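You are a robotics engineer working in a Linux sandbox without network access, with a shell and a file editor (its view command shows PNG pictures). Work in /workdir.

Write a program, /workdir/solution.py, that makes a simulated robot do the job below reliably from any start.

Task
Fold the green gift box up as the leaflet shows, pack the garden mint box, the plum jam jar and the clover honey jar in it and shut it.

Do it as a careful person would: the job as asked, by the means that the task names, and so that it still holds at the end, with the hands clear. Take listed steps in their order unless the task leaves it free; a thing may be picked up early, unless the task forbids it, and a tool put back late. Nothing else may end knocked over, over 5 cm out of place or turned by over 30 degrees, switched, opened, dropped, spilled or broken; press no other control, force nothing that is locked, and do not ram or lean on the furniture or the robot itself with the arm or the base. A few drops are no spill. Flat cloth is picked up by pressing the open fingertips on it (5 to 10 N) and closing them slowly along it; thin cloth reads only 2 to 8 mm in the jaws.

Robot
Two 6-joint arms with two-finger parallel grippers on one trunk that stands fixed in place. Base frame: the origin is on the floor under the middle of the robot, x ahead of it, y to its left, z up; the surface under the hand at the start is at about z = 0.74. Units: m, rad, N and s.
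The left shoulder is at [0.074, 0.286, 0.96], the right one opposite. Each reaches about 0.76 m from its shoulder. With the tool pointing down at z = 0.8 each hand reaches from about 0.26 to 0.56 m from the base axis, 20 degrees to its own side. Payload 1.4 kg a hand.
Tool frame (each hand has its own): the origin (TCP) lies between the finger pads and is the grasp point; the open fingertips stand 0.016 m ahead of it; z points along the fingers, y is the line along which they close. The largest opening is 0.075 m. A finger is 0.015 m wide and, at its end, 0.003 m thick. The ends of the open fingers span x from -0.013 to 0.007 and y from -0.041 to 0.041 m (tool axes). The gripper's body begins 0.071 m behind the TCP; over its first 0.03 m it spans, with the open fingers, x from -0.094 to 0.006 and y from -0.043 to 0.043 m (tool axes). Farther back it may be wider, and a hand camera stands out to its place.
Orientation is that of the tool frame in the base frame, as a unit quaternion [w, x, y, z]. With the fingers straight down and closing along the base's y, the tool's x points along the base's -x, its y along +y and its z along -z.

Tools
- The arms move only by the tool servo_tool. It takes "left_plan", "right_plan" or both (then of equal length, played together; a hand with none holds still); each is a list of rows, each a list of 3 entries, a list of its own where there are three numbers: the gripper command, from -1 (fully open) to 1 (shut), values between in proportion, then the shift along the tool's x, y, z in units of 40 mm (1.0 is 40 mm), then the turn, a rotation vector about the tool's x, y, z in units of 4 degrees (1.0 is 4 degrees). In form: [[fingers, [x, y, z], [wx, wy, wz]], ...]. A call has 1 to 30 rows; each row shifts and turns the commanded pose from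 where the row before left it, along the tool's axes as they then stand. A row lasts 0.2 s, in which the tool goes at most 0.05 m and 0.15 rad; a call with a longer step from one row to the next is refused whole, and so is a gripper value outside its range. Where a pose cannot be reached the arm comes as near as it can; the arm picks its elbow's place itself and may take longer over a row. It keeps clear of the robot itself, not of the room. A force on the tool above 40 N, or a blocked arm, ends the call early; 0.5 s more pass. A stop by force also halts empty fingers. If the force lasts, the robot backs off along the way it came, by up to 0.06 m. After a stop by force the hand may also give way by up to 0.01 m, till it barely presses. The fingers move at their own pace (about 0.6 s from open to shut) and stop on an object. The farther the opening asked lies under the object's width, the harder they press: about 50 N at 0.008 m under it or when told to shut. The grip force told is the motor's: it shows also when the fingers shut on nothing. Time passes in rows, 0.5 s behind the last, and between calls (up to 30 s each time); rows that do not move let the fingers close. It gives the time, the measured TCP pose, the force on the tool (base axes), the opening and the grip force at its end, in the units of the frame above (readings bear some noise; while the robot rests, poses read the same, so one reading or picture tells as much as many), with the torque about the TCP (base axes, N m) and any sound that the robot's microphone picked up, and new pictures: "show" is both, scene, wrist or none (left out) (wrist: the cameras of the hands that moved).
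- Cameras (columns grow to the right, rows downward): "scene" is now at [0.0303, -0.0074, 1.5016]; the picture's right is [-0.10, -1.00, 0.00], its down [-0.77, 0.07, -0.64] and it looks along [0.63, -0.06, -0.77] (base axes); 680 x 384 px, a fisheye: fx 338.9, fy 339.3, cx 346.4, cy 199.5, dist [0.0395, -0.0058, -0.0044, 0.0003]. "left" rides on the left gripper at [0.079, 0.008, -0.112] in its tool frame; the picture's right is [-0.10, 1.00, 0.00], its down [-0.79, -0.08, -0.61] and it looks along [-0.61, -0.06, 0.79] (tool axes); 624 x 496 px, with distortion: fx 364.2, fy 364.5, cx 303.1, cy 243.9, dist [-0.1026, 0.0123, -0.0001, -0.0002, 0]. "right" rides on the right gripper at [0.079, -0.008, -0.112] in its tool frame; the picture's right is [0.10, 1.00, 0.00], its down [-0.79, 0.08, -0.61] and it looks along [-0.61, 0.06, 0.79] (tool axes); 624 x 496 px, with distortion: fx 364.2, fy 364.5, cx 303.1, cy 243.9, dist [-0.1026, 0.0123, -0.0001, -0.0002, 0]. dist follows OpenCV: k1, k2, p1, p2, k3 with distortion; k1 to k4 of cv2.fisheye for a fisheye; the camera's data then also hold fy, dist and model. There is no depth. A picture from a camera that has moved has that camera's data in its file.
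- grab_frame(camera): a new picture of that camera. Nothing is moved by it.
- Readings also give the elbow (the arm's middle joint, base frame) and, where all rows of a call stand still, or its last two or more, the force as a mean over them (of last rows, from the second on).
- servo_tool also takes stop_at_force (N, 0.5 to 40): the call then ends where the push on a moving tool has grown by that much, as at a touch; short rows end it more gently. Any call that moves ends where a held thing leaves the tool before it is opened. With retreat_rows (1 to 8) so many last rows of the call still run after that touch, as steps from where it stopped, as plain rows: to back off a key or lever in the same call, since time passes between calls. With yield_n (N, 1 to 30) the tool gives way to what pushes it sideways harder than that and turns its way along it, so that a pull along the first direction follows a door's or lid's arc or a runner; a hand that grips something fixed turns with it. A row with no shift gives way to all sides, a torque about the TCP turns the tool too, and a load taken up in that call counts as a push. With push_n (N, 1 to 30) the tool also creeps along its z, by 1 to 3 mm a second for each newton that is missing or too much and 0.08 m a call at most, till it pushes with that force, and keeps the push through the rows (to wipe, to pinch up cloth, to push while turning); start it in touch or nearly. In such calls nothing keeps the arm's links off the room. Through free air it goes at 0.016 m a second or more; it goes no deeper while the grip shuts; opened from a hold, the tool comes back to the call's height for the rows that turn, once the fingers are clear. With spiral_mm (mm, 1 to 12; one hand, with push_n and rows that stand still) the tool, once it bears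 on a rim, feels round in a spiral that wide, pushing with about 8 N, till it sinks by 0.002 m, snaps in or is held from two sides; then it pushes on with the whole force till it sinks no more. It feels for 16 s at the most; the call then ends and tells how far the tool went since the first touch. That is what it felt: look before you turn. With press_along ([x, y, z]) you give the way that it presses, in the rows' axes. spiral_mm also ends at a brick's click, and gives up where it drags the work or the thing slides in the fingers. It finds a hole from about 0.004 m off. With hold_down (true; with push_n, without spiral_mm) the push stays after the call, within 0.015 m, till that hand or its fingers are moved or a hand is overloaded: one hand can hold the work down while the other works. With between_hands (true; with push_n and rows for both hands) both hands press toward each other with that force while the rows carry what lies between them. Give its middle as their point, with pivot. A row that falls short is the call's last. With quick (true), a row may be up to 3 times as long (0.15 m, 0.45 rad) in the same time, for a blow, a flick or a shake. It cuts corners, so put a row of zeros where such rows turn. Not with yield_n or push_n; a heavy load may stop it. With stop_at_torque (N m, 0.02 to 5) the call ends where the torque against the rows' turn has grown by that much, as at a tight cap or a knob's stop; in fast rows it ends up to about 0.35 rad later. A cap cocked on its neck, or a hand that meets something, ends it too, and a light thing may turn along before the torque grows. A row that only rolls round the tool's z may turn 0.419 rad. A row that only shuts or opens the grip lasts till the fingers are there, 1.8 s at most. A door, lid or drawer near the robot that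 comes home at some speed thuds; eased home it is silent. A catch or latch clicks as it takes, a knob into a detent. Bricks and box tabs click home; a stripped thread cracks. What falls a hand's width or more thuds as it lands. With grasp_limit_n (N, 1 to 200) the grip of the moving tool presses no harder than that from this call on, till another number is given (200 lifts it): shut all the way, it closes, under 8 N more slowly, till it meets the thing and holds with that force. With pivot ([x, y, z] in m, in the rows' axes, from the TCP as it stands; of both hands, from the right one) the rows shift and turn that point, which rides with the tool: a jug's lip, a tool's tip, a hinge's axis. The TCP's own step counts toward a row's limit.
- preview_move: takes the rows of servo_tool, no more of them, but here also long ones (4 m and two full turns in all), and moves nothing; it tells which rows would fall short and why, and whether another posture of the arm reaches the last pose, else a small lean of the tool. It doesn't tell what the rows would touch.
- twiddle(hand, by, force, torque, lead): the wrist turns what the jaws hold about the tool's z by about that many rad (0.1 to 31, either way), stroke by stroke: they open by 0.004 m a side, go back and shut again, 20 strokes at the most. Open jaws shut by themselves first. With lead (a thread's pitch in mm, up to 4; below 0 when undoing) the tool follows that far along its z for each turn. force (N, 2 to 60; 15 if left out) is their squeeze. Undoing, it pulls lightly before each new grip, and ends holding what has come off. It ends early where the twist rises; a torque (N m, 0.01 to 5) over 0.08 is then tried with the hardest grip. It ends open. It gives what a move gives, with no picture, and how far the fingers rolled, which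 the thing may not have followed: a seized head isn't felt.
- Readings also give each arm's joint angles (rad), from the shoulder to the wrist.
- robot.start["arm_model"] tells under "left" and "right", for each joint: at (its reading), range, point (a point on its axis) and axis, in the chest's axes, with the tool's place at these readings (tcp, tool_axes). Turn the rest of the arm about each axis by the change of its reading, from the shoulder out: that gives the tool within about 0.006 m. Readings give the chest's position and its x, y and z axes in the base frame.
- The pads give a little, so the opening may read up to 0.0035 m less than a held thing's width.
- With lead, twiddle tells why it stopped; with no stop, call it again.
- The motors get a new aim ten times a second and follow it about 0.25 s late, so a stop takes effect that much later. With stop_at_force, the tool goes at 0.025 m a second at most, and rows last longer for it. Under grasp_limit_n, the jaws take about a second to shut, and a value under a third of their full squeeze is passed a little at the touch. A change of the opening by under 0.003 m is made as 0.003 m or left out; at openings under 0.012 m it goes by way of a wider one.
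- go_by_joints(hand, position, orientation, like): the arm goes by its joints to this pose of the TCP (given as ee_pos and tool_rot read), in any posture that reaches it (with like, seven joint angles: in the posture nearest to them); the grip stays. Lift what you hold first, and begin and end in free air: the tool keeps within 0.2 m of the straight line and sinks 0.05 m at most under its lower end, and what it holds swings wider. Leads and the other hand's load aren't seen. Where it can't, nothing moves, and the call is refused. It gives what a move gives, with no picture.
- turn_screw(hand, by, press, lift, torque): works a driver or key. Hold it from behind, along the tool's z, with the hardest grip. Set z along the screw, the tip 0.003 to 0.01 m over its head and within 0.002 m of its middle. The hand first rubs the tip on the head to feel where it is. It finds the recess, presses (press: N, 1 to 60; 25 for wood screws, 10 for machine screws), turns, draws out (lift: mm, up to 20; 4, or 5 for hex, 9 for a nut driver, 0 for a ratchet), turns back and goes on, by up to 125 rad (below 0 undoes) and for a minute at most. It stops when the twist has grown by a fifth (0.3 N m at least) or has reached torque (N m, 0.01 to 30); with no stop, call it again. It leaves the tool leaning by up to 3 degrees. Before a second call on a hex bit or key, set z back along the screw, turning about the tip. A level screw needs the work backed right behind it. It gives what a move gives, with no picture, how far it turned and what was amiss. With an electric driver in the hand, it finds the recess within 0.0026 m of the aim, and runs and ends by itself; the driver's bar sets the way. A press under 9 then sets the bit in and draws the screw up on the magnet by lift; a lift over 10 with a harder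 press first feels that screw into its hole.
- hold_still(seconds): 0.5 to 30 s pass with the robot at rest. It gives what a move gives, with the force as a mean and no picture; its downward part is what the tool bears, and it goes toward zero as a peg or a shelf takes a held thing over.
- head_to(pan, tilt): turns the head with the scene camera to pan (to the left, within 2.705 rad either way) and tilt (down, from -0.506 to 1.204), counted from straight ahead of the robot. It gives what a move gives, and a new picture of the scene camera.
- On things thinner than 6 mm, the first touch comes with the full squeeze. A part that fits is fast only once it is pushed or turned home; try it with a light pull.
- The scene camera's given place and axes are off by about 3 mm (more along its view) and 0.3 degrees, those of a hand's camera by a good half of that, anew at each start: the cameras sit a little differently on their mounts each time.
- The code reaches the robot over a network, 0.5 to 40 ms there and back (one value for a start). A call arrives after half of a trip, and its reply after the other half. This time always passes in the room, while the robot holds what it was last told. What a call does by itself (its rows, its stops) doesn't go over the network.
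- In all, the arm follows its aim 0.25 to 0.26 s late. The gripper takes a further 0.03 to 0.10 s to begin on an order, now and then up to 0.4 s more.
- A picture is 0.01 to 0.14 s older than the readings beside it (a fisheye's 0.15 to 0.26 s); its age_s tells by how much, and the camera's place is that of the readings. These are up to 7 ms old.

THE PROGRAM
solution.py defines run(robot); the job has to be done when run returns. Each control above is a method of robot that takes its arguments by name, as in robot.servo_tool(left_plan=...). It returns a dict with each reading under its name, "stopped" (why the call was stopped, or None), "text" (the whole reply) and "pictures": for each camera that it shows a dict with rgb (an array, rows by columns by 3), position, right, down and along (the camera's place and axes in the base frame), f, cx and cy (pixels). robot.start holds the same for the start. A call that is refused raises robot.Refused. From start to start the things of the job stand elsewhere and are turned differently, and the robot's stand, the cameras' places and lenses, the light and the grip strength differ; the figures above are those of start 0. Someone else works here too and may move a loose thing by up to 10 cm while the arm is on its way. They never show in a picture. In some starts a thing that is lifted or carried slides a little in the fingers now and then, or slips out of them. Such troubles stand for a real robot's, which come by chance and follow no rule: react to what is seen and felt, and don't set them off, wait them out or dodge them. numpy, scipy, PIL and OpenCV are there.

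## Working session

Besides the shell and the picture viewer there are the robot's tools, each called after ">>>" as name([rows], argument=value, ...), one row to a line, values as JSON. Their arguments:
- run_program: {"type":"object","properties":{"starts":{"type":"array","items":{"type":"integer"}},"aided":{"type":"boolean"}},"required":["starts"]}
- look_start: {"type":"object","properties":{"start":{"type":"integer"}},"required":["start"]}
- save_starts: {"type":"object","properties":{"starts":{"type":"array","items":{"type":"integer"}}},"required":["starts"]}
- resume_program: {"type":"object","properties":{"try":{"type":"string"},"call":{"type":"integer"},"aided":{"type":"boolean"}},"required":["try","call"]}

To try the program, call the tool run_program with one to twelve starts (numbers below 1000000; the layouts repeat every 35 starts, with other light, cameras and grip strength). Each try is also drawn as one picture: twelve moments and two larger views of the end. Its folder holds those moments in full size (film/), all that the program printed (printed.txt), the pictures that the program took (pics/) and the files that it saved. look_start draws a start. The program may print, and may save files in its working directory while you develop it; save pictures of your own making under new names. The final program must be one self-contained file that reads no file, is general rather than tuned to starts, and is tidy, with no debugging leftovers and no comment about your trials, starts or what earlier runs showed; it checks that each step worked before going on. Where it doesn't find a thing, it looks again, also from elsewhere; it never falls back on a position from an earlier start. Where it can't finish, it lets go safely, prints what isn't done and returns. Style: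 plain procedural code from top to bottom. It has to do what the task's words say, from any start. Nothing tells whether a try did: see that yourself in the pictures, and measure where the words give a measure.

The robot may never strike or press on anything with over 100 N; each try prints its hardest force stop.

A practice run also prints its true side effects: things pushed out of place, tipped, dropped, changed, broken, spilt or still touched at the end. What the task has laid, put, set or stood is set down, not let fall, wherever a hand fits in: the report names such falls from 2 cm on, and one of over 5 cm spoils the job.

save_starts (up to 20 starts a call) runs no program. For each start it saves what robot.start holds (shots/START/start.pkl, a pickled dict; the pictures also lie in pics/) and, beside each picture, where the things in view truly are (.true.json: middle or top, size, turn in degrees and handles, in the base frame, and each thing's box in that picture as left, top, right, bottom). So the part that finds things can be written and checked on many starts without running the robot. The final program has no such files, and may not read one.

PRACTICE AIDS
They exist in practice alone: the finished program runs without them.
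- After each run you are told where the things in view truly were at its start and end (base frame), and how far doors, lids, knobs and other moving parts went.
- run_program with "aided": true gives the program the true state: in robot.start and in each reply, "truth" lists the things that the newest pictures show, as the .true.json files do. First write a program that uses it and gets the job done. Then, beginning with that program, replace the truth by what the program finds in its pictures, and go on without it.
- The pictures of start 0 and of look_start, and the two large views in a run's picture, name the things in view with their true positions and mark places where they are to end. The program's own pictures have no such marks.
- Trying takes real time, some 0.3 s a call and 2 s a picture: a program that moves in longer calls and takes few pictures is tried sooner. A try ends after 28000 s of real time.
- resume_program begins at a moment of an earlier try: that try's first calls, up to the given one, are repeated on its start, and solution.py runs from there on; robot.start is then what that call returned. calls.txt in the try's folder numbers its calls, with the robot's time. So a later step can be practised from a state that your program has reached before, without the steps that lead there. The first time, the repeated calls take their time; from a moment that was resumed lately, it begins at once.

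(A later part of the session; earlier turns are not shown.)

```bash
cd /workdir/dev && cat fold.py
```

```text
# ---------------------------------------------------------------- holding and carrying
def other(h):
    return 'left' if h == 'right' else 'right'
def own(h, R):
    """an orientation meant for the right side of the box, as the hand h needs it on its own side"""
    return R if h == 'right' else np.diag([-1, 1, 1]) @ R @ np.diag([1, -1, 1])
def across(h, v):
    return vec(*v) * [-SIDE[h], 1, 1]
def sided(h, p, R, width, force=NONE):
    return pose(across(h, p), own(h, R), width, across(h, force))
def finger(h, p, R, width, which, force=NONE):
    """like sided, but p is the straight edge of one fingertip, the one on the side 'which'"""
    return sided(h, vec(*p) - R @ [7, np.sign(R[:, 1] @ which) * width / 2, 0], R, width, force)
def stand_by(h, width=0):
    keys = [sided(h, p, hand(-25, -25, lean), width) for p in ((215, 15, 135), (215, -40, 135), (215, 70, 135)) for lean in (15, 35)]
    travel(h, max(keys, key=lambda key: min(0, margin_at(h, key))))
def withdraw(h):
    """eases off, lets go, and backs the hand out along its fingers and upward"""
    p, R = ease_off(h)
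    width = min(75, S[h]['width'] + 20) if S[h]['width'] > 1 else 0
    move(h, [(p, R, width, NONE)], rest=3, grasp_limit_n=200)
    back = -R[:, 2] * 0.06
    back[0] = max(back[0], min(0, 0.2 - np.min(p[0] + HULL @ R[0])))
    for place in (p + back / 2 + UP * 0.005, p + back, p + back + UP * np.clip(TABLE + 0.15 - p[2] - back[2], 0, 0.1)):
        if margin_at(h, (place, R)) > -0.05:
            move(h, [(place, R, width, NONE)], speed=70)
def persist(step, *arguments, hands=SIDE, creases=()):
    """does a step; after a mishap these hands back off, the box and these creases are measured afresh, and the step is begun anew"""
    for tries_left in (2, 1, 0):
        try:
            return step(*arguments)
        except RuntimeError as trouble:
            if not tries_left:
                raise
            print('Trying again, as', trouble)
            for h in SIDE:
                if h not in hands:
                    move(h, [S[h]['aim']])
            for h in hands:
                withdraw(h)
                if S['bent']:
                    stand_by(h, 40)
                else:
                    park(h)
            look(*hands, anew=creases)
def hold_base(h, p, R, newtons):
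    """shut fingertips hold the base down"""
    travel(h, sided(h, vec(*p, 100) - R[:, 2] * [40, 40, 0], R, 0))
    look(h)
    move(h, [sided(h, (*p, 16), R, 0)])
    settle(h, 2.5)
    move(h, [sided(h, (*p, 3), R, 0, -3 * UP)], speed=30)
    bear(h, newtons)
def brace(h, x, y):
    """the holding hand adds this push along the table"""
    p, R, w, F = S[h]['aim']
    move(h, [(p, R, w, box_frame()[1] @ vec(x, y, F[2]))], rest=0)
def let_go(h, width=30, height=0.09):
    p, R, w, F = S[h]['aim']
    move(h, [(p, R, w, NONE)], rest=0)
    if width:
        move(h, [(p, R, width, NONE)], rest=2, grasp_limit_n=200)
    move(h, [(p + UP * 0.03, R, width, NONE), (p + UP * height - R[:, 2] * [0.04, 0.04, 0], R, width, NONE)])
def carry(h, goal):
    """slides the box, which this hand grips by a wall, to that place on the table"""
    for _ in range(3):
        look()
        way = goal - KNOWN[:3]
        if np.abs(way / [0.007, 0.012, 0.05]).max() < 1:
            return
        (_, _, w, F), (p, R), origin = S[h]['aim'], tip(h), box_frame()[0]
        p[2] = S[h]['aim'][0][2]
        keys = [(origin + [*way[:2] * t, 0.004] + rz(way[2] * t) @ (p - origin), rz(way[2] * t) @ R, w, NONE) for t in np.linspace(0, 1, 5)]
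        move(h, keys, speed=60)
        settle(h, 3, 2)
        move(h, [(keys[-1][0] - UP * 0.004, keys[-1][1], w, F)], speed=60)
        KNOWN[:3] = goal
    look()
    check(np.abs((goal - KNOWN[:3]) / [0.02, 0.03, 0.15]).max() < 1, 'the box does not follow the hand')

# ---------------------------------------------------------------- bending the creases of the flat blank
def springs_back_to(most):
    return 0.66 * most - 12
def pinch(name, at, most, wanted):
    """one fingertip holds the card down at a crease while the other lifts the panel by its edge, till it stays that far up"""
    h, camera, leans, squeeze = ('right', 0, (38,), 12) if name == 'front' else ('left', -90, (0, 8, 16, 24, 32), 9)
    _, _, out, outline = PANELS[name]
    o = vec(cos(out), sin(out), 0)
    length = np.max((np.array(outline) - at) @ o[:2])
    start = length + 12
    def key(R, d, degrees, z=3, gap=start, width=start, press=0):
        T = turn([-o[1], o[0], 0], -degrees)
        return pose(vec(*at, z) - o * d + T @ (o * gap / 2 + UP * 7 * max(0, -R[2, 0])), T @ R, width, -UP * press)
    above = easiest(h, [[key(hand(camera, camera, lean), 5, a, z) for a, z in ((-3, 70), (-3, 3), (most, 3))] for lean in leans])[0]
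    R, likely = turn([-o[1], o[0], 0], -3) @ box_frame()[1].T @ above[1], angle(name)
    travel(h, above)
    for _ in range(6):
        look(h, expect={name: likely})
        raised = max(0, angle(name))
        if raised > wanted:
            return
        tilt = next((a for a in range(most, 38, -3) if margin_at(h, key(R, 5, a)) > 0.12), 38)
        move(h, [key(R, 5, -3, 45), key(R, 5, -3, 14)])
        settle(h)
        move(h, [key(R, 5, -3, press=4)], speed=30)
        press = bear(h, 12 + squeeze)
        d = start / 2 - (local(tip(h)[0]) - vec(*at, 0)) @ o
        move(h, [key(R, d, -3, gap=length * cos(raised) + d, width=0, press=press)], rest=5, grasp_limit_n=squeeze + 5)
        gap = S[h]['width'] + 2
        if gap > 0.7 * length:
            move(h, [key(R, d, a, gap=gap - 2 * sin(a), width=0, press=press) for a in np.linspace(2, tilt, 10)], speed=60, rest=2, grasp_limit_n=squeeze)
            move(h, [key(R, d, a, gap=gap, width=0, press=press) for a in np.linspace(tilt, tilt * 0.6, 4)], speed=80, rest=0)
            move(h, [key(R, d, tilt * 0.6, press=press / 2)], rest=2, grasp_limit_n=200)
            move(h, [key(R, d, tilt * 0.4, 15), key(R, d, 0, 20), key(R, d, 0, 80)])
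            likely = springs_back_to(raised + tilt)
        else:
            move(h, [key(R, d, -3, 6), key(R, d, 0, 80)], grasp_limit_n=200)
    raise RuntimeError('the %s does not stay bent' % name)
def fold_back_ear(side):
    """the left hand raises a back ear, takes it by its faces and bends it over till it stays upright"""
    h, name, most = 'left', side + ' back ear', 148
    pinch(name, across(side, (94.9, 86, 0))[:2], 58, 32)
    def key(degrees, r, width, press=0):
        R = turn([0, -SIDE[side], 0], 90 - degrees) @ hand(-90, -90, 41)
        return pose(across(side, (94.9 + r * cos(degrees), 97, 1.5 + r * sin(degrees))), R, width, -UP * press)
    for _ in range(3):
        first = np.clip(angle(name) + 10, 50, 90)
        travel(h, key(first + 8, 100, 40))
        move(h, [key(first, 65, 40)])
        settle(h)
        move(h, [key(first, 28, 30)], speed=60)
        move(h, [key(first, 28, 0)], rest=5, grasp_limit_n=30)
        move(h, [key(a, 28, 0, 7) for a in np.linspace(first + 4, most, 8)], speed=90)
        wait(5)
        move(h, [key(a, 28, 0, 5) for a in (120, 92)])
        move(h, [key(90, 30, 30)], rest=2, grasp_limit_n=200)
        move(h, [key(90, 110, 50)])
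        look(h, expect={name: 86})
        if angle(name) > 79:
            return
        most = min(162, most + 8)
    check(angle(name) > 72, 'the %s does not stay up' % name)
def bend_flaps():
    stand_by('left', 72)
    for name, at, tilt, wanted in (('right inner', (168.2, 0), 55, 13), ('left inner', (-168.2, 0), 55, 13), ('left wing', (-87.1, 190), 52, 11)):
        persist(pinch, name, at, tilt, wanted, hands=['left'], creases=[[name]])
def fold_back_ears():
    for side in ('right', 'left'):
        persist(fold_back_ear, side, hands=['left'], creases=[[side + ' back ear']])
    stand_by('left', 75)

# ---------------------------------------------------------------- front wall and front ears
def behind(wall, x, degrees, r):
    """a point on the outer face of the front (-1) or back (+1) wall"""
    return vec(x, wall * (59 + r * cos(degrees) + 1.5 * sin(degrees)), 1.5 + r * sin(degrees) - 1.5 * cos(degrees))
def spring(wall, degrees, r):
    """the push that the crease of that wall takes"""
    return vec(0, -wall * sin(degrees), cos(degrees)) * (100 + 1.6 * degrees) / r
def on_front(degrees, push=1, shift=NONE):
    """the right hand astride the front wall: its outer finger rides on the wall's edge, and later pushes on its face"""
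    r, width, lean, below, more = (np.interp(degrees, (21, 35, 50, 65, 85, 100, 120, 135, 156), values) for values in (
        (62.6, 62.6, 62.6, 62.6, 62.6, 47, 47, 49, 50), (75, 75, 75, 75, 60, 45, 40, 32, 24), (4, 6, 9, 13, 17, 22, 26, 28, 28),
        (17, 17, 18, 18, 17, 0, 0, 0, 0), (0, 0, 0, 0, 0, 1, 1, 1.3, 1.7)))
    force = spring(-1, degrees, 52) * more if more else vec(0, 3.7, 1.3 * (30 < degrees < 60))
    return finger('right', behind(-1, -14, degrees, r) - UP * below + shift, turn([1, 0, 0], lean) @ hand(0, 0, 43), width, [0, -1, 0], force * push)
def raise_front():
    h, most = 'right', 148
    stand_by(h, 72)
    pinch('front', (60, -59), 50, 29)
    stand_by(h, 75)
    stand_by('left')
    hold_base('left', (79, 32), hand(-12, -12, 37), 27)
    for _ in range(3):
        first = angle('front')
        travel(h, on_front(first, 0, (0, -7, 80)))
        look(h)
        move(h, [on_front(first, 0, (0, -7, 0))])
        settle(h)
        brace('left', 0, -3)
        move(h, [on_front(a) for a in (first, 35, 50, 65, 85) if a >= first], speed=50)
        move(h, [on_front(a) for a in (100, 120, 135, most)], speed=70)
        settle(h, 2, 3)
        wait(10)
        truth() #DEV
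        brace('left', 0, 0)
        move(h, [on_front(120, 0, (0, -3, 0)), on_front(100, 0, (0, -5, 0)), on_front(85, 0, (0, -12, 0)), on_front(85, 0, (0, -12, 60))])
        look(h, expect={'front': 89, 'left front ear': -28, 'right front ear': -28})
        if not 72 < angle('front') < 85:
            break
        most = min(160, most + 5)
    check(angle('front') > 81, 'the front wall does not stay up')
    stand_by(h)
    let_go('left', 0)
    stand_by('left')
def grip_front(h):
    def key(r, width, press=0):
        return sided(h, behind(-1, 58, angle('front'), r) + [0, 1.5, 0], turn([1, 0, 0], 90 - angle('front')) @ hand(0, 0, 32), width, -UP * press)
    travel(h, key(115, 40))
    look(h)
    move(h, [key(38, 36)])
    settle(h)
    move(h, [key(38, 0)], rest=5, grasp_limit_n=25)
    check(1 < S[h]['width'] < 8, 'the front wall is not in the %s hand' % h)
    believe({'front': 86})
    move(h, [key(38, 0, 14)])
def fold_front_ear(h):
    """shut fingertips sweep the ear in, while the other hand holds the front wall"""
    name, most = h + ' front ear', 148
    grip_front(other(h))
    carry(other(h), workplace(-60 if h == 'right' else -68))
    def key(degrees, r=38, push=1, gap=0, lift=0):
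        along, normal = vec(cos(degrees), sin(degrees), 0), vec(sin(degrees), -cos(degrees), 0)
        p = turn([1, 0, 0], 4) @ (vec(94.9, 0, 24 + lift) + along * r + normal * (6 + gap)) + [0, -59, 1.5]
        return sided(h, p, hand(-12, -8, 36), 0, -normal * 100 / r * push)
    for _ in range(3):
        first = angle(name)
        travel(h, key(first, 45, 0, 24, 70))
        move(h, [key(first, 38, 0, 20)], rest=0)
        move(h, [key(a) for a in np.linspace(first, most, 11)], speed=70)
        settle(h, 2.5, 2)
        wait(8)
        truth() #DEV
        move(h, [key(a, push=0) for a in (125, 105, 85, 65)] + [key(55, 50, 0, 25, 25), key(40, 50, 0, 25, 80)])
        look(h, expect={name: 88})
        if angle(name) > 81:
            break
        most = min(162, most + 8)
    check(angle(name) > 79, 'the %s does not stay in' % name)
    stand_by(h, 40)
    if h == 'left':
        carry('right', workplace(-46))
    let_go(other(h))
    stand_by(other(h))
def fold_front():
    persist(raise_front, creases=[['front'], ['left front ear'], ['right front ear']])
def fold_front_ears():
    for h in ('right', 'left'):
        persist(fold_front_ear, h, creases=[['front'], [h + ' front ear']])

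# ---------------------------------------------------------------- back wall and side walls
def on_lid(degrees, x, width, dip=0, above=0, push=0, press=0, pitch=None):
    """the left hand at the lid's side, its lower finger at the outer face of the lid or its wing"""
    pitch = np.interp(degrees, (20, 37, 50, 65, 77), (-20, 2, 11, 19, 22)) if pitch is None else pitch
    R = turn([1, 0, 0], degrees - 90) @ turn(UP, -dip) @ hand(0, 0, 90 - pitch)
    inward = vec(0, -sin(degrees), cos(degrees))
    p = behind(1, x, degrees, 121) + inward * (above + 1.5 * (width == 0))
    return finger('left', p, R, width, -inward, spring(1, degrees, 121) * push - UP * press)
def on_wing_root(degrees, width=0, push=1):
    dip = np.interp(degrees, (0, 24, 50, 77), (28, 25, 14, 6))
    return on_lid(degrees, 102, width, dip, 15 * np.tan(np.radians(dip)), push)
def hold_lid(degrees):
    """the left hand, which has the lid by its side, tips it up to that angle and bears down on it"""
    move('left', [on_lid(degrees, 2.6 - local(tip('left')[0])[0], 0, press=4)], speed=60)
    settle('left', 2.5)
def grip_wing():
    """the left hand's lower finger goes under the raised wing, and the jaws take it"""
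    h = 'left'
    look(h, expect={'left wing': angle('left wing')})
    back, dip = max(0, angle('back')), np.clip(angle('left wing') + 6, 28, 42)
    def low(x, above, press=0):
        return on_lid(back, x, 40, dip, above, press=press)
    move(h, [low(165, 9)])
    settle(h, 2.5)
    move(h, [low(160, 3, 3), low(125, 3, 2)], speed=40, rest=0)
    move(h, [low(102, 7)], speed=40)
    settle(h, 3)
    move(h, [low(102, 8)[:2] + (8, NONE), on_wing_root(back + 1, push=0)], speed=60, rest=4, grasp_limit_n=30)
    return S[h]['width'] > 1
def raise_back():
    """the left hand lifts the lid by its wing, which brings the back wall up, and takes hold of the lid"""
    h = 'left'
    hold_base('right', (-5, 30), hand(0, -30, 36), 16)
    for _ in range(3):
        travel(h, on_lid(max(0, angle('back')), 175, 40, 28, 80))
        if grip_wing():
            first = angle('back')
            move(h, [on_wing_root(max(a, first), push=push) for a, push in ((4, 2), (14, 2), (22, 1))], speed=70)
            settle(h, 3)
            move(h, [on_wing_root(max(a, first)) for a in (22, 30, 37, 50, 65, 77, 90)], speed=60, grasp_limit_n=8)
            settle(h, 3)
            move(h, [on_wing_root(a, push=0) for a in (77, 56)], speed=60)
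            look(expect={'back': 54, 'left wing': 8})
            move(h, [on_wing_root(56, 22, 0)], rest=2)
            move(h, [on_lid(56, 73, 22, 11)], speed=50)
            settle(h, 3)
            move(h, [on_lid(a, 73, 22, dip, push=0.5) for a, dip in ((66, 6), (77, 2))], speed=60)
            move(h, [on_lid(77, 73, 0, push=0.5)], rest=5, grasp_limit_n=30)
            look(expect={'back': 72, 'lid': 5, 'left wing': 3})
            if S[h]['width'] > 1 and angle('back') > 62:
                let_go('right', 0, 0.11)
                stand_by('right')
                hold_lid(77)
                carry(h, workplace(-46))
                return
        release_lid()
        look(h, expect={'back': 25, 'left wing': 25})
    raise RuntimeError('the back wall does not come up')
def on_inner(outer, inner, r):
    """a point on the outside of the right inner wall, and the direction into it"""
    top = max(0, min(inner / 2, inner - 22))
    R, t = folded({'right outer': outer, 'right top': top, 'right inner': inner - top})['right inner']
    return R @ [168.2 + r, 20, 0] + t, R[:, 2]
def at_side(h, p, lean, width, force=NONE, pitch=30, which=-1):
    return finger(h, p, turn([0, 1, 0], lean) @ hand(-90, -90, pitch), width, [which, 0, 0], force)
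def raise_outer(h):
    """the jaws take the inner wall by its faces and lift the outer wall with it, which breaks that crease in"""
    def key(outer, inner, width, force=NONE, shift=NONE):
        slope = max(58, outer + inner)
        p = np.maximum(on_inner(outer, inner, 60.3)[0] - 20 * vec(cos(slope), 0.7, sin(slope)), (0, 0, 7))
        return at_side(h, p + shift, 90 - slope, width, force, 33, 1)
    outer, inner = max(0, angle(h + ' outer')), angle(h + ' inner')
    travel(h, key(outer, inner, 40, shift=(26, 0, 70)))
    look(h)
    move(h, [key(outer, inner, 40, shift=(24, 0, 2))])
    settle(h)
    steep = max(inner, 60 - outer)
    move(h, [key(outer, inner, 40)] + [key(outer, a, 40, (-2.5, 0, 0)) for a in np.linspace(inner, steep, 4)], speed=50)
    move(h, [key(outer, steep, 14, (-2, 0, -1))], speed=40)
    settle(h, 2.5, 2)
    truth() #DEV
    move(h, [key(outer, steep, 0, (-2, 0, 0))], rest=5, grasp_limit_n=40)
    check(1 < S[h]['width'] < 8, 'the %s inner wall is not in the hand' % h)
    move(h, [key(o, i, 0, (-4, 0, 1 - o / 25)) for o, i in ((14, 66), (30, 68), (48, 56), (62, 42), (76, 30)) if o > outer], speed=50)
    wait(2)
    truth() #DEV
    move(h, [key(60, 34, 0), key(43, 36, 0)], speed=60)
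    move(h, [key(43, 36, 30, shift=(15, 0, 0))], speed=50, rest=2, grasp_limit_n=200)
    move(h, [key(43, 36, 30, shift=shift) for shift in ((20, -8, 42), (95, -8, 42))])
    look(h, expect={h + ' outer': 44, h + ' inner': 30})
    check(angle(h + ' outer') > 25, 'the %s outer wall does not stay up' % h)
def roll_side(h):
    """one finger rolls the inner wall over the ears, while the other keeps the outer wall upright"""
    def push(outer, inner, lean, width, gap=0):
        p, n = on_inner(outer, inner, 43)
        return at_side(h, p - (3 + gap) * n, lean, width, NONE if gap else 3.3 * n if outer < 90 else (-1, 0, -3.3), np.interp(inner, (35, 150), (44, 50)))
    outer, inner = angle(h + ' outer'), angle(h + ' inner')
    travel(h, push(outer, inner, 32, 60, 55))
    move(h, [push(outer, inner, 32, 60, 10)])
    settle(h)
    stations = [(o, max(i, inner), *more) for o, i, *more in ((55, 40, 32, 60), (72, 48, 32, 60), (88, 62, 30, 60), (90, 86, 24, 59)) if o > min(outer, 89)]
    move(h, [push(outer, inner, 32, 60)] + [push(*station) for station in stations], speed=50, grasp_limit_n=15)
    look(expect={h + ' outer': 84, h + ' inner': 84})
    check(angle(h + ' outer') > 68, 'the %s outer wall does not come up' % h)
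    if h == 'right':
        hold_lid(101)
        look(expect={'back': 88, 'lid': 10})
    move(h, [push(90, 110, 14, 54), push(90, 130, 6, 42), push(90, 150, 0, 30)], speed=50, grasp_limit_n=15)
    believe({h + ' front ear': 90, h + ' back ear': 90, h + ' outer': 90, h + ' inner': 150})
    check(tip(h)[0][2] - S[h]['aim'][0][2] < 0.014, 'the %s inner wall does not go down' % h)
def latch_side(h):
    """the palm presses the double wall down while the jaws line its tabs up with the slots, till they click"""
    def clamp(width, press, z=16, rest=3, grip=200):
        move(h, [at_side(h, (95 - width / 2, 20, z), 0, width, -UP * press, 50)], speed=40, rest=rest, grasp_limit_n=grip)
    look()
    S[h]['contact'], S['clicks'] = vec(0.007, 0, -0.083), 0
    clamp(0, 0, 34, 5)
    check(5 < S[h]['width'] < 14, 'the %s wall is not between the jaws' % h)
    clamp(34, 0, 34, 1)
    clamp(34, 6)
    light = bear(h, 9)
    for _ in range(4):
        check(local(tip(h)[0])[2] < 36, 'the hand does not sit down on the %s wall' % h)
        clamp(34, light)
        hard = bear(h, 30)
        clamp(34, hard, rest=15)
        clamp(34, light - 3, rest=1)
        clamp(0, light - 3, rest=5)
        clamp(0, hard - 6, rest=2)
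        hard = bear(h, 30)
        for width, grip, rest in ((0, 12, 2), (0, 5, 12), (16, 30, 8)):
            clamp(width, hard, rest=rest, grip=grip)
        if S['clicks'] > 1:
            break
    move(h, [at_side(h, (84, 20, 28), 0, 24, pitch=50)], speed=30, rest=2, grasp_limit_n=200)
    S[h]['contact'] = NONE
    move(h, [at_side(h, (80, 0, 90), 0, 30, pitch=40), at_side(h, (175, -12, 105), 0, 30, pitch=35)])
    check(S['clicks'], 'the %s tabs have not clicked' % h)
    S['locked'] |= {h + ' ' + part for part in ('outer', 'top', 'inner', 'front ear', 'back ear')}
    believe(dict.fromkeys(S['locked'], 90))
    S['bent'] -= S['locked']
def lid_point(x, lid, s, off=0):
    return vec(x, 60 - s * sin(lid) + off * cos(lid), 64.5 + s * cos(lid) + off * sin(lid))
def on_wing(h, degrees, gap=0, push=1, d=32, face=1):
    """shut fingertips behind (face 1) or before (face -1) the upright lid's wing"""
    along, normal = vec(cos(degrees), -sin(degrees), 0), vec(sin(degrees), cos(degrees), 0) * face
    toward = np.interp(degrees, (0, 40, 140), (-12, -22, -90))
    R = hand(toward, toward, np.interp(degrees, (0, 140), (42, 56)))
    return sided(h, lid_point(87.1, angle('lid'), 52) + along * d + normal * (5 + gap), R, 0, -normal * 3.5 * push)
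def bend_wing_back():
    """the left wing is pushed back, out of the way of the rising inner wall"""
    h, name = 'left', 'left wing'
    for most in (-24, -34, -44):
        first = angle(name)
        if first < -2:
            return
        travel(h, on_wing(h, first, 22, 0, 90, -1))
        move(h, [on_wing(h, first, 18, 0, 34, -1)])
        settle(h, 2.5)
        move(h, [on_wing(h, a, 0, 1, 34, -1) for a in np.linspace(first, most, 4)], speed=50, rest=8)
        truth() #DEV
        move(h, [on_wing(h, 0, 15, 0, d, -1) for d in (34, 90)])
        look(h, expect={'lid': 0, name: -6})
    check(angle(name) < 2, 'the left wing stays in the way')
def fold_side(h):
    if h == 'left':
        bend_wing_back()
        brace('right', -3, 0)
    if angle(h + ' outer') < 25:
        raise_outer(h)
    roll_side(h)
    if h == 'left':
        brace('right', 0, 0)
    latch_side(h)
def grip_side(h, y=-12, pitch=30, press=12):
    travel(h, at_side(h, (75, y - 20, 110), 0, 40, pitch=pitch))
    look(h)
    move(h, [at_side(h, (76, y, 32), 0, 38, pitch=pitch)])
    settle(h)
    move(h, [at_side(h, (95, y, 32), 0, 0, pitch=pitch)], rest=5, grasp_limit_n=30)
    check(5 < S[h]['width'] < 15, 'the %s wall is not in the hand' % h)
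    move(h, [at_side(h, (95, y, 32), 0, 0, -press * UP, pitch)])
def release_side(h):
    move(h, [(*S[h]['aim'][:3], NONE)], rest=0)
    move(h, [(*S[h]['aim'][:2], 30, NONE)], rest=2, grasp_limit_n=200)
    move(h, [pose(local(S[h]['aim'][0]) + across(h, shift), box_frame()[1].T @ S[h]['aim'][1], 30) for shift in ((0, -12, 45), (90, -25, 75))])
def release_lid():
    move('left', [(*S['left']['aim'][:2], 50, NONE)], rest=3, grasp_limit_n=200)
    degrees = angle('back')
    move('left', [on_lid(degrees + 6, 165, 50, 28 * cos(degrees), pitch=np.interp(degrees, (0, 80), (-20, 52)))])
    stand_by('left')
def fold_back_and_right():
    if np.abs((workplace(-46) - KNOWN[:3]) / [0.02, 0.03, 0.15]).max() > 1:
        grip_front('right')
        carry('right', workplace(-46))
        let_go('right')
    raise_back()
    persist(fold_side, 'right', hands=['right'], creases=[['right outer', 'right inner']])
    stand_by('right', 40)
    release_lid()
    look('left', expect={'back': 88, 'lid': 0, 'left wing': 8})
def fold_left():
    grip_side('right', press=20)
    carry('right', vec(0.41, 0.17, np.radians(-88)))
    if 'left top' not in S['locked']:
        persist(fold_side, 'left', hands=['left'], creases=[['left outer', 'left inner']])
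        stand_by('left')
    carry('right', vec(0.4, 0.12, np.radians(-82)))
    release_side('right')
def fold_right_side():
    persist(fold_back_and_right, creases=[['back'], ['left wing'], ['right outer', 'right inner']])
def fold_left_side():
    persist(fold_left, creases=[['left outer', 'left inner']])
```

```bash
cd /workdir/dev && cat items.py lid.py
```

```text
# ---------------------------------------------------------------- finding and packing the gifts
def lid_pattern(x, y):
    r = np.hypot(x, y)
    return [(share(r < 21) + share((r > 15) & (r < 21))) / 2 - share((r > 23) & (r < 31))]
def mint_pattern(x, y):
    leaf, top = np.hypot(x - 18, y + 2.5), (np.abs(x) < 35) & (np.abs(y) < 22.5)
    white, around = top & (x < 0), (np.abs(x + 17.5) < 25) & (np.abs(y) < 30)
    return [share(leaf < 9) - share(top & (leaf > 14) & (leaf < 26)), share(white) - share(around & ~white)]
# height at which it is sought (mm), its looks from the logarithms of red, green and blue, pattern, turns, least score
LOOKS = {'garden mint box': (26, lambda r, g, b: [np.clip(g - r, -0.1, 0.15), (r + b) / 2], mint_pattern, range(0, 360, 8), 0.08),
         'plum jam jar': (34, lambda r, g, b: [np.clip(r + b - 2 * g, 0, 0.6)], lid_pattern, [0], 0.13),
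         'clover honey jar': (34, lambda r, g, b: [r + g - b], lid_pattern, [0], 0.1)}
# place in the box, leans of the hand, fingertips above the foot and beyond the middle, nudge toward the back wall (mm), squeeze
GRASPS = {'garden mint box': ((36, 7), (36, 24), 13, 6, 0, 14),
          'plum jam jar': ((-17, 22), (50,), 24, 7, 18, 30),
          'clover honey jar': ((-44, -14), (32,), 22, 5, 0, 30)}
def find_item(name, view, near, span, packed=False):
    """gives the place of the item's foot and its turn, or None"""
    height, looks, pattern, turns, least = LOOKS[name]
    centre = vec(*near[:2], TABLE + 0.004 + height / 1000)
    for cell in (0.003, 0.001):
        cells = int((span + 0.045) / cell)
        colours, known = from_above(view, centre, cells, cell)
        known &= colours.max(0) > np.percentile(colours[0], 75) - 0.7
        card = cv2.erode(np.uint8(colours[1] - colours[0] > 0.12), np.ones([int(0.024 / cell)] * 2))
        known &= cv2.dilate(card, np.ones([int(0.03 / cell)] * 2)) == 0
        if not packed:
            known &= (np.abs(local(centre + np.mgrid[-cells:cells + 1, -cells:cells + 1, 0:1][..., 0].transpose(1, 2, 0) * cell)[..., :2]) > [104, 66]).any(2)
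        if not known.any():
            return None
        maps = [np.where(known, image, np.median(image[known])) for image in looks(*colours)]
        centre, yaw, score = best_match(maps, pattern, 54, centre, cell, turns, int(0.045 / cell))
        span, turns = 0.006, np.arange(yaw - 8, yaw + 9, 2) if len(turns) > 1 else turns
    S['score'] = score
    return (centre - UP * height / 1000, yaw) if score > least else None
def grasp_for(name, foot, yaw):
    """for taking the item: the fingertips' place, the hand's orientation, azimuth and lean, and how far beyond the middle it grips"""
    (_, y), leans, up, farthest, _, _ = GRASPS[name]
    home = np.degrees(np.arctan2(*(shoulder('right') - foot)[1::-1]))
    choices = []
    for lean in leans:
        clear_of_lid = 50 - 92 * cos(lean) + 66 * sin(lean)
        beyond = min(farthest, clear_of_lid - y)
        for azimuth in (yaw, yaw + 180) if name == 'garden mint box' else home + np.array(sorted(range(-120, 121, 15), key=abs)):
            p, R = foot + vec(-cos(azimuth) * beyond, -sin(azimuth) * beyond, up) / 1000, hand(azimuth, azimuth, lean)
            hull = local(p + HULL @ R.T)
            if (np.abs(hull[:, :2]) > [125, 90]).any(1).all() and (np.abs(hull[:, :2] - [115, 55]) > 40).any(1).all():
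                choices.append([(p, R, azimuth, lean, beyond), (p + UP * 0.06, R)])
    check(choices, 'the %s stands too near the box' % name)
    return easiest('right', choices)[0]
def look_closely(name, foot, yaw, span):
    """the right hand's camera looks for the item around that place"""
    azimuth = grasp_for(name, foot, yaw)[2]
    turns = [hand(azimuth, azimuth, lean) for lean in (10, 20, 30, 40, 50)]
    travel('right', easiest('right', [[(foot + UP * 0.034 - R[:, 2] * 0.09 + UP * 0.03 * abs(R[2, 0]), R, 75, NONE)] for R in turns])[0])
    return find_item(name, snap('right'), foot, span)
def seek(name):
    """finds the item outside the box from the head, also turned aside, and then from near by"""
    for pan in (-0.1, -0.7, 0.3):
        park('right')
        read(S['robot'].head_to(pan=pan, tilt=1.0))
        wait(0.5)
        found = find_item(name, snap('scene'), vec(0.45, -0.18), 0.3)
        read(S['robot'].head_to(pan=0.1, tilt=1.0))
        for _ in range(3):
            before, found = found, found and look_closely(name, *found, 0.1)
            if found and np.linalg.norm(found[0] - before[0]) < 0.017:
                return (found[0] + before[0]) / 2, found[1]
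    return None
def set_down(p, R, nudge=NONE):
    """lowers the held item till it stands; tells whether the fingertips came down to that place"""
    h = 'right'
    move(h, [(p + UP * 0.047, R, 0, NONE)], speed=90)
    settle(h)
    move(h, [(p + UP * 0.014, R, 0, NONE), (p + UP * 0.011 + nudge, R, 0, NONE), (p + nudge, R, 0, -3 * UP)], speed=40, rest=2)
    if S[h]['force'][2] < 3:
        bear(h, 6)
    return tip(h)[0][2] - p[2] < 0.017
def release_item():
    h = 'right'
    p, R = ease_off(h)
    move(h, [(p, R, S[h]['width'] + 9, NONE)], rest=2, grasp_limit_n=200)
    move(h, [(p + UP * height - R[:, 2] * [back, back, 0], R, None, NONE) for height, back in ((0.028, 0.008), (0.088, 0.025))])
def take_to_box(name, foot, yaw):
    """picks the item up and stands it in the box; after a mishap an item that is still held is put back"""
    h, ((x, y), *_, nudge, squeeze) = 'right', GRASPS[name]
    p, R, _, lean, beyond = grasp_for(name, foot, yaw)
    move(h, [(p + UP * 0.04, R, 70, NONE)])
    settle(h)
    move(h, [(p, R, 70, NONE)], speed=60)
    settle(h)
    check(np.linalg.norm(tip(h)[0] - p) < 0.012, 'something is in the way at the %s' % name)
    move(h, [(p, R, 0, NONE)], rest=5, grasp_limit_n=squeeze)
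    check(35 < S[h]['width'] < 53, 'the %s is not in the hand' % name)
    p, y = tip(h)[0], y + beyond
    def over(x, y, height):
        return pose((x, y, (p[2] - foot[2]) * 1000 + 2 + height), hand(-90, -90, lean), 0)
    try:
        for keys in ([(p + UP * 0.055, R, 0, NONE)], [over(155, -15, 85), over(x, y - 4, 85)]):
            move(h, keys, speed=110)
            check(S[h]['width'] > 30, 'the %s has slipped out' % name)
        stands = any(set_down(*over(x, y + shift, 0)[:2], world((0, nudge, 0)) - world(NONE)) for shift in (0, -7, 7))
        check(stands, 'the %s finds no room in the box' % name)
    except RuntimeError:
        if S[h]['width'] > 30:
            here, turned = ease_off(h)
            move(h, [(vec(*here[:2], p[2] + 0.09), turned, 0, NONE), (p + UP * 0.09, R, 0, NONE)])
            set_down(p, R)
            release_item()
        raise
    release_item()
    move(h, [over(170, -20, 90)[:2] + (None, NONE)])
def pack(name):
    look()
    found = seek(name)
    if found:
        look()
        take_to_box(name, *found)
    park('right')
    found = find_item(name, look()[0], world(NONE), 0.075, packed=True)
    check(found and (np.abs(local(found[0])[:2]) < [80, 50]).all(), 'the %s is not in the box' % name)
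def pack_all():
    park('left')
    for name in GRASPS:
        persist(pack, name, hands=['right'])
    stand_by('left')

# ---------------------------------------------------------------- wings, tuck flap and lid
LID_PLACE = vec(0.415, 0.17, -np.pi / 2)
def hold_for_lid(h):
    stand_by(h, 40)
    grip_side(h, *((-12, 30) if h == 'right' else (-16, 46)))
    carry(h, LID_PLACE)
def fold_wing(h):
    """shut fingertips sweep the wing in, while the other hand holds the opposite wall"""
    name, most = h + ' wing', 166
    hold_for_lid(other(h))
    for _ in range(3):
        first = angle(name)
        travel(h, on_wing(h, min(first, 60), 22, 0, 100))
        look(h, expect={'lid': 0})
        move(h, [on_wing(h, min(first, 60), 22, 0, 80), on_wing(h, min(first, 60), 22, 0)])
        settle(h, 2.5)
        move(h, [on_wing(h, a) for a in np.linspace(first, most, 12)], speed=70)
        settle(h, 2.5, 2)
        wait(6)
        truth() #DEV
        move(h, [on_wing(h, a, push=0) for a in (140, 115, 95)] + [on_wing(h, 80, 20, 0, 60), on_wing(h, 45, 20, 0, 100)])
        look(h, expect={name: 95})
        if angle(name) > 89:
            break
        most = 173
    check(angle(name) > 85, 'the %s does not stay in' % name)
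    stand_by(h)
    release_side(other(h))
    stand_by(other(h))
def fold_wings():
    for h in SIDE:
        persist(fold_wing, h, creases=[[h + ' wing']])
def tuck_point(x, lid, tuck, d, off=0):
    a = lid + tuck
    return lid_point(x, lid, 114.4) + vec(0, off * cos(a) - d * sin(a), d * cos(a) + off * sin(a))
def on_tuck(lid, tuck, width, force=NONE, out=0, off=0):
    """the right hand with the tuck flap between its jaws"""
    return pose(tuck_point(45 + out * sin(65), lid, tuck, 24 + out * cos(65), off), turn([1, 0, 0], lid + tuck) @ hand(0, 0, 65), width, force)
def above_tuck(tuck, push=0, gap=0):
    """the left hand's shut fingertips on the outside of the upright lid's tuck flap"""
    return finger('left', tuck_point(35, -2, tuck, 42, 2 + gap), hand(-90, -90, 30), 0, [1, 0, 0], vec(0, 0.2 - cos(tuck), -sin(tuck)) * push)
def grip_tuck():
    h, width = 'right', np.interp(angle('tuck'), (0, 60), (50, 32))
    travel(h, pose((190, 40, 250), hand(0, 0, 50), width))
    travel(h, on_tuck(angle('lid'), angle('tuck'), width, out=90))
    look(h, expect={name: angle(name) for name in ('lid', 'tuck')})
    lid, tuck = angle('lid'), angle('tuck')
    move(h, [on_tuck(lid, tuck, width, out=55)])
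    settle(h, 2.5)
    move(h, [on_tuck(lid, tuck, width)], speed=70)
    settle(h)
    move(h, [on_tuck(lid, tuck, 0)], rest=5, grasp_limit_n=40)
    check(1 < S[h]['width'] < 8, 'the tuck flap is not in the hand')
    return lid, tuck
def fold_tuck():
    """the right hand bends the tuck flap level, and the left one pushes it on till it stays well bent"""
    h, (lid, tuck) = 'right', grip_tuck()
    move(h, [on_tuck(lid, tuck, 0, (0, 0, -7))] + [on_tuck(-2, max(a, tuck), 0, (0, 2, -7)) for a in (15, 40, 65, 92)], speed=90)
    travel('left', pose((-170, 0, 230), hand(-90, -90, 30), 0))
    look(expect={'lid': 0, 'tuck': 88})
    move('left', [above_tuck(90, gap=45), above_tuck(90, gap=12)])
    settle('left', 2.5)
    move('left', [above_tuck(90, 4)], speed=40)
    truth() #DEV
    move(h, [on_tuck(-2, 92, 16, off=6)], rest=2, grasp_limit_n=200)
    move(h, [on_tuck(-2, 92, 16, out=30, off=6), on_tuck(-2, 86, 16, out=62), pose((190, 30, 210), hand(0, 0, 55), 40)], speed=70)
    truth() #DEV
    move('left', [above_tuck(a, 5) for a in (98, 107)], speed=40)
    settle('left', 3, 2)
    wait(2)
    truth() #DEV
    move('left', [above_tuck(a, gap=gap) for a, gap in ((95, 0), (70, 5), (60, 30))] + [pose((-170, 0, 230), hand(-90, -90, 30), 0)])
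    stand_by('left')
    look(*SIDE, expect={'lid': 2, 'tuck': 60})
    check(angle('tuck') > 45, 'the tuck flap does not stay bent')
def tip_lid():
    """the right hand pulls the lid forward by its tuck flap, which breaks the lid's crease in"""
    h, (lid, tuck) = 'right', grip_tuck()
    move(h, [on_tuck(lid, tuck, 0, (0, 0, -7))] + [on_tuck(a, b, 0, (0, -f, -g)) for a, b, f, g in ((8, 62, 3, 7), (18, 60, 3, 6), (28, 57, 1, 5), (35, 53, 0, 4))], speed=70)
    settle(h, 3)
    truth() #DEV
    move(h, [on_tuck(20, 60, 0)], rest=0)
    move(h, [on_tuck(20, 60, 26, off=6)], rest=2, grasp_limit_n=200)
    move(h, [on_tuck(20, 60, 26, out=40, off=6), on_tuck(20, 52, 26, out=80), on_tuck(20, 40, 26, out=100)])
    look(h, expect={'lid': 14, 'tuck': 60})
    check(angle('lid') > 5, 'the lid does not stay tipped')
def astride(lid, tuck, roll, width, push=0, draw=0, gap=0):
    """the right hand astride the lid's front crease, its front finger on the tuck flap"""
    a = lid + tuck
    force = vec(0, -cos(a), -sin(a)) * push + vec(0, -sin(a), cos(a)) * draw
    return finger('right', tuck_point(3, lid, tuck, 33, 3 + gap), turn([1, 0, 0], roll) @ hand(0, 0, 50), width, [0, -1, 0], force)
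def on_top(lid, roll, width, press=0, gap=0):
    """the same hand with its rear finger on the lid"""
    return finger('right', lid_point(3, lid, 75, 3 + gap), turn([1, 0, 0], roll) @ hand(0, 0, 50), width, [0, 1, 0], -vec(0, cos(lid), sin(lid)) * press)
def backstop(gap, push=0, out=0):
    """the left hand's shut fingers behind the back wall"""
    return pose((-10 - out, 66 + gap, 36), turn([1, 0, 0], -15) @ hand(180, 180, 25), 0, (0, -push, 0))
def guide_tuck_in():
    """the right hand tips the lid and guides its tuck flap in behind the front wall, while the left one keeps the box from sliding"""
    h, lid, tuck = 'right', angle('lid'), angle('tuck')
    travel(h, pose(tuck_point(130, lid, tuck, 32, 50), hand(0, 0, 55), 44))
    look(h)
    move(h, [astride(lid, tuck, 8, 42, gap=22), astride(lid, tuck, 6, 42, gap=8)])
    settle(h)
    move(h, [astride(max(lid, a), max(tuck, b), 6, 42, push) for a, b, push in ((0, 0, 0), (26, 70, 1), (35, 78, 2))], speed=50)
    settle(h, 2.5, 2)
    travel('left', pose((-190, 50, 90), hand(180, 180, 30), 0))
    look('left', expect={'lid': max(lid, 32), 'tuck': 80})
    move('left', [backstop(14, out=150), backstop(14, out=40), backstop(8)])
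    settle('left')
    move('left', [backstop(0)], speed=40)
    for a, b, roll, width, push, draw, back in ((42, 87, 15, 41, 3.5, 0, 1), (48, 99, 25, 40, 5, 1, 3), (54, 111, 30, 40, 6, 3, 4.5),
                                                (61, 113, 30, 40, 6, 5, 5.5), (70, 108, 28, 46, 4.5, 6, 4.5)):
        move_both([backstop(0, back)], [astride(max(a, lid + 2), b, roll, width, push, draw)], speed=50)
        settle(h, 2.5, 2)
        truth() #DEV
    move_both([backstop(0, 1)], [on_top(76, 14, 54, 7)], speed=40, grasp_limit_n=200)
    move_both([backstop(0)], [on_top(83, 4, 72, 8)], speed=40)
    truth() #DEV
    move('left', [backstop(12), backstop(14, out=150), pose((-190, 50, 110), hand(180, 180, 30), 0)])
def shut_lid():
    h = 'right'
    if angle('lid') < 6:
        if np.abs((LID_PLACE - KNOWN[:3]) / [0.02, 0.03, 0.15]).max() > 1:
            hold_for_lid('left')
            release_side('left')
            stand_by('left')
        tip_lid()
    if angle('lid') < 75:
        guide_tuck_in()
    else:
        travel(h, on_top(angle('lid'), 0, 75, 0, 90))
        look(h)
        move(h, [on_top(angle('lid'), 0, 75, 0, 8)])
    move(h, [on_top(91, 0, 75, 12)], speed=30)
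    bear(h, 15)
    wait(8)
    move(h, [on_top(90, 0, 75, 0, 5), on_top(90, 0, 75, 0, 90)])
    park('left')
    travel(h, pose((185, 0, 195), hand(0, 0, 45), 75))
    believe({'lid': 90, 'tuck': 88})
    look(h, anew=[['lid']])
    check(angle('lid') > 86, 'the lid is not shut')
def close_lid():
    persist(fold_tuck, creases=[['lid', 'tuck']])
    persist(shut_lid, creases=[['lid', 'tuck']])
def tidy_up():
    for h in SIDE:
        park(h)
    if 'tray' in S:
        persist(put_tray_back, hands=['right'])
```

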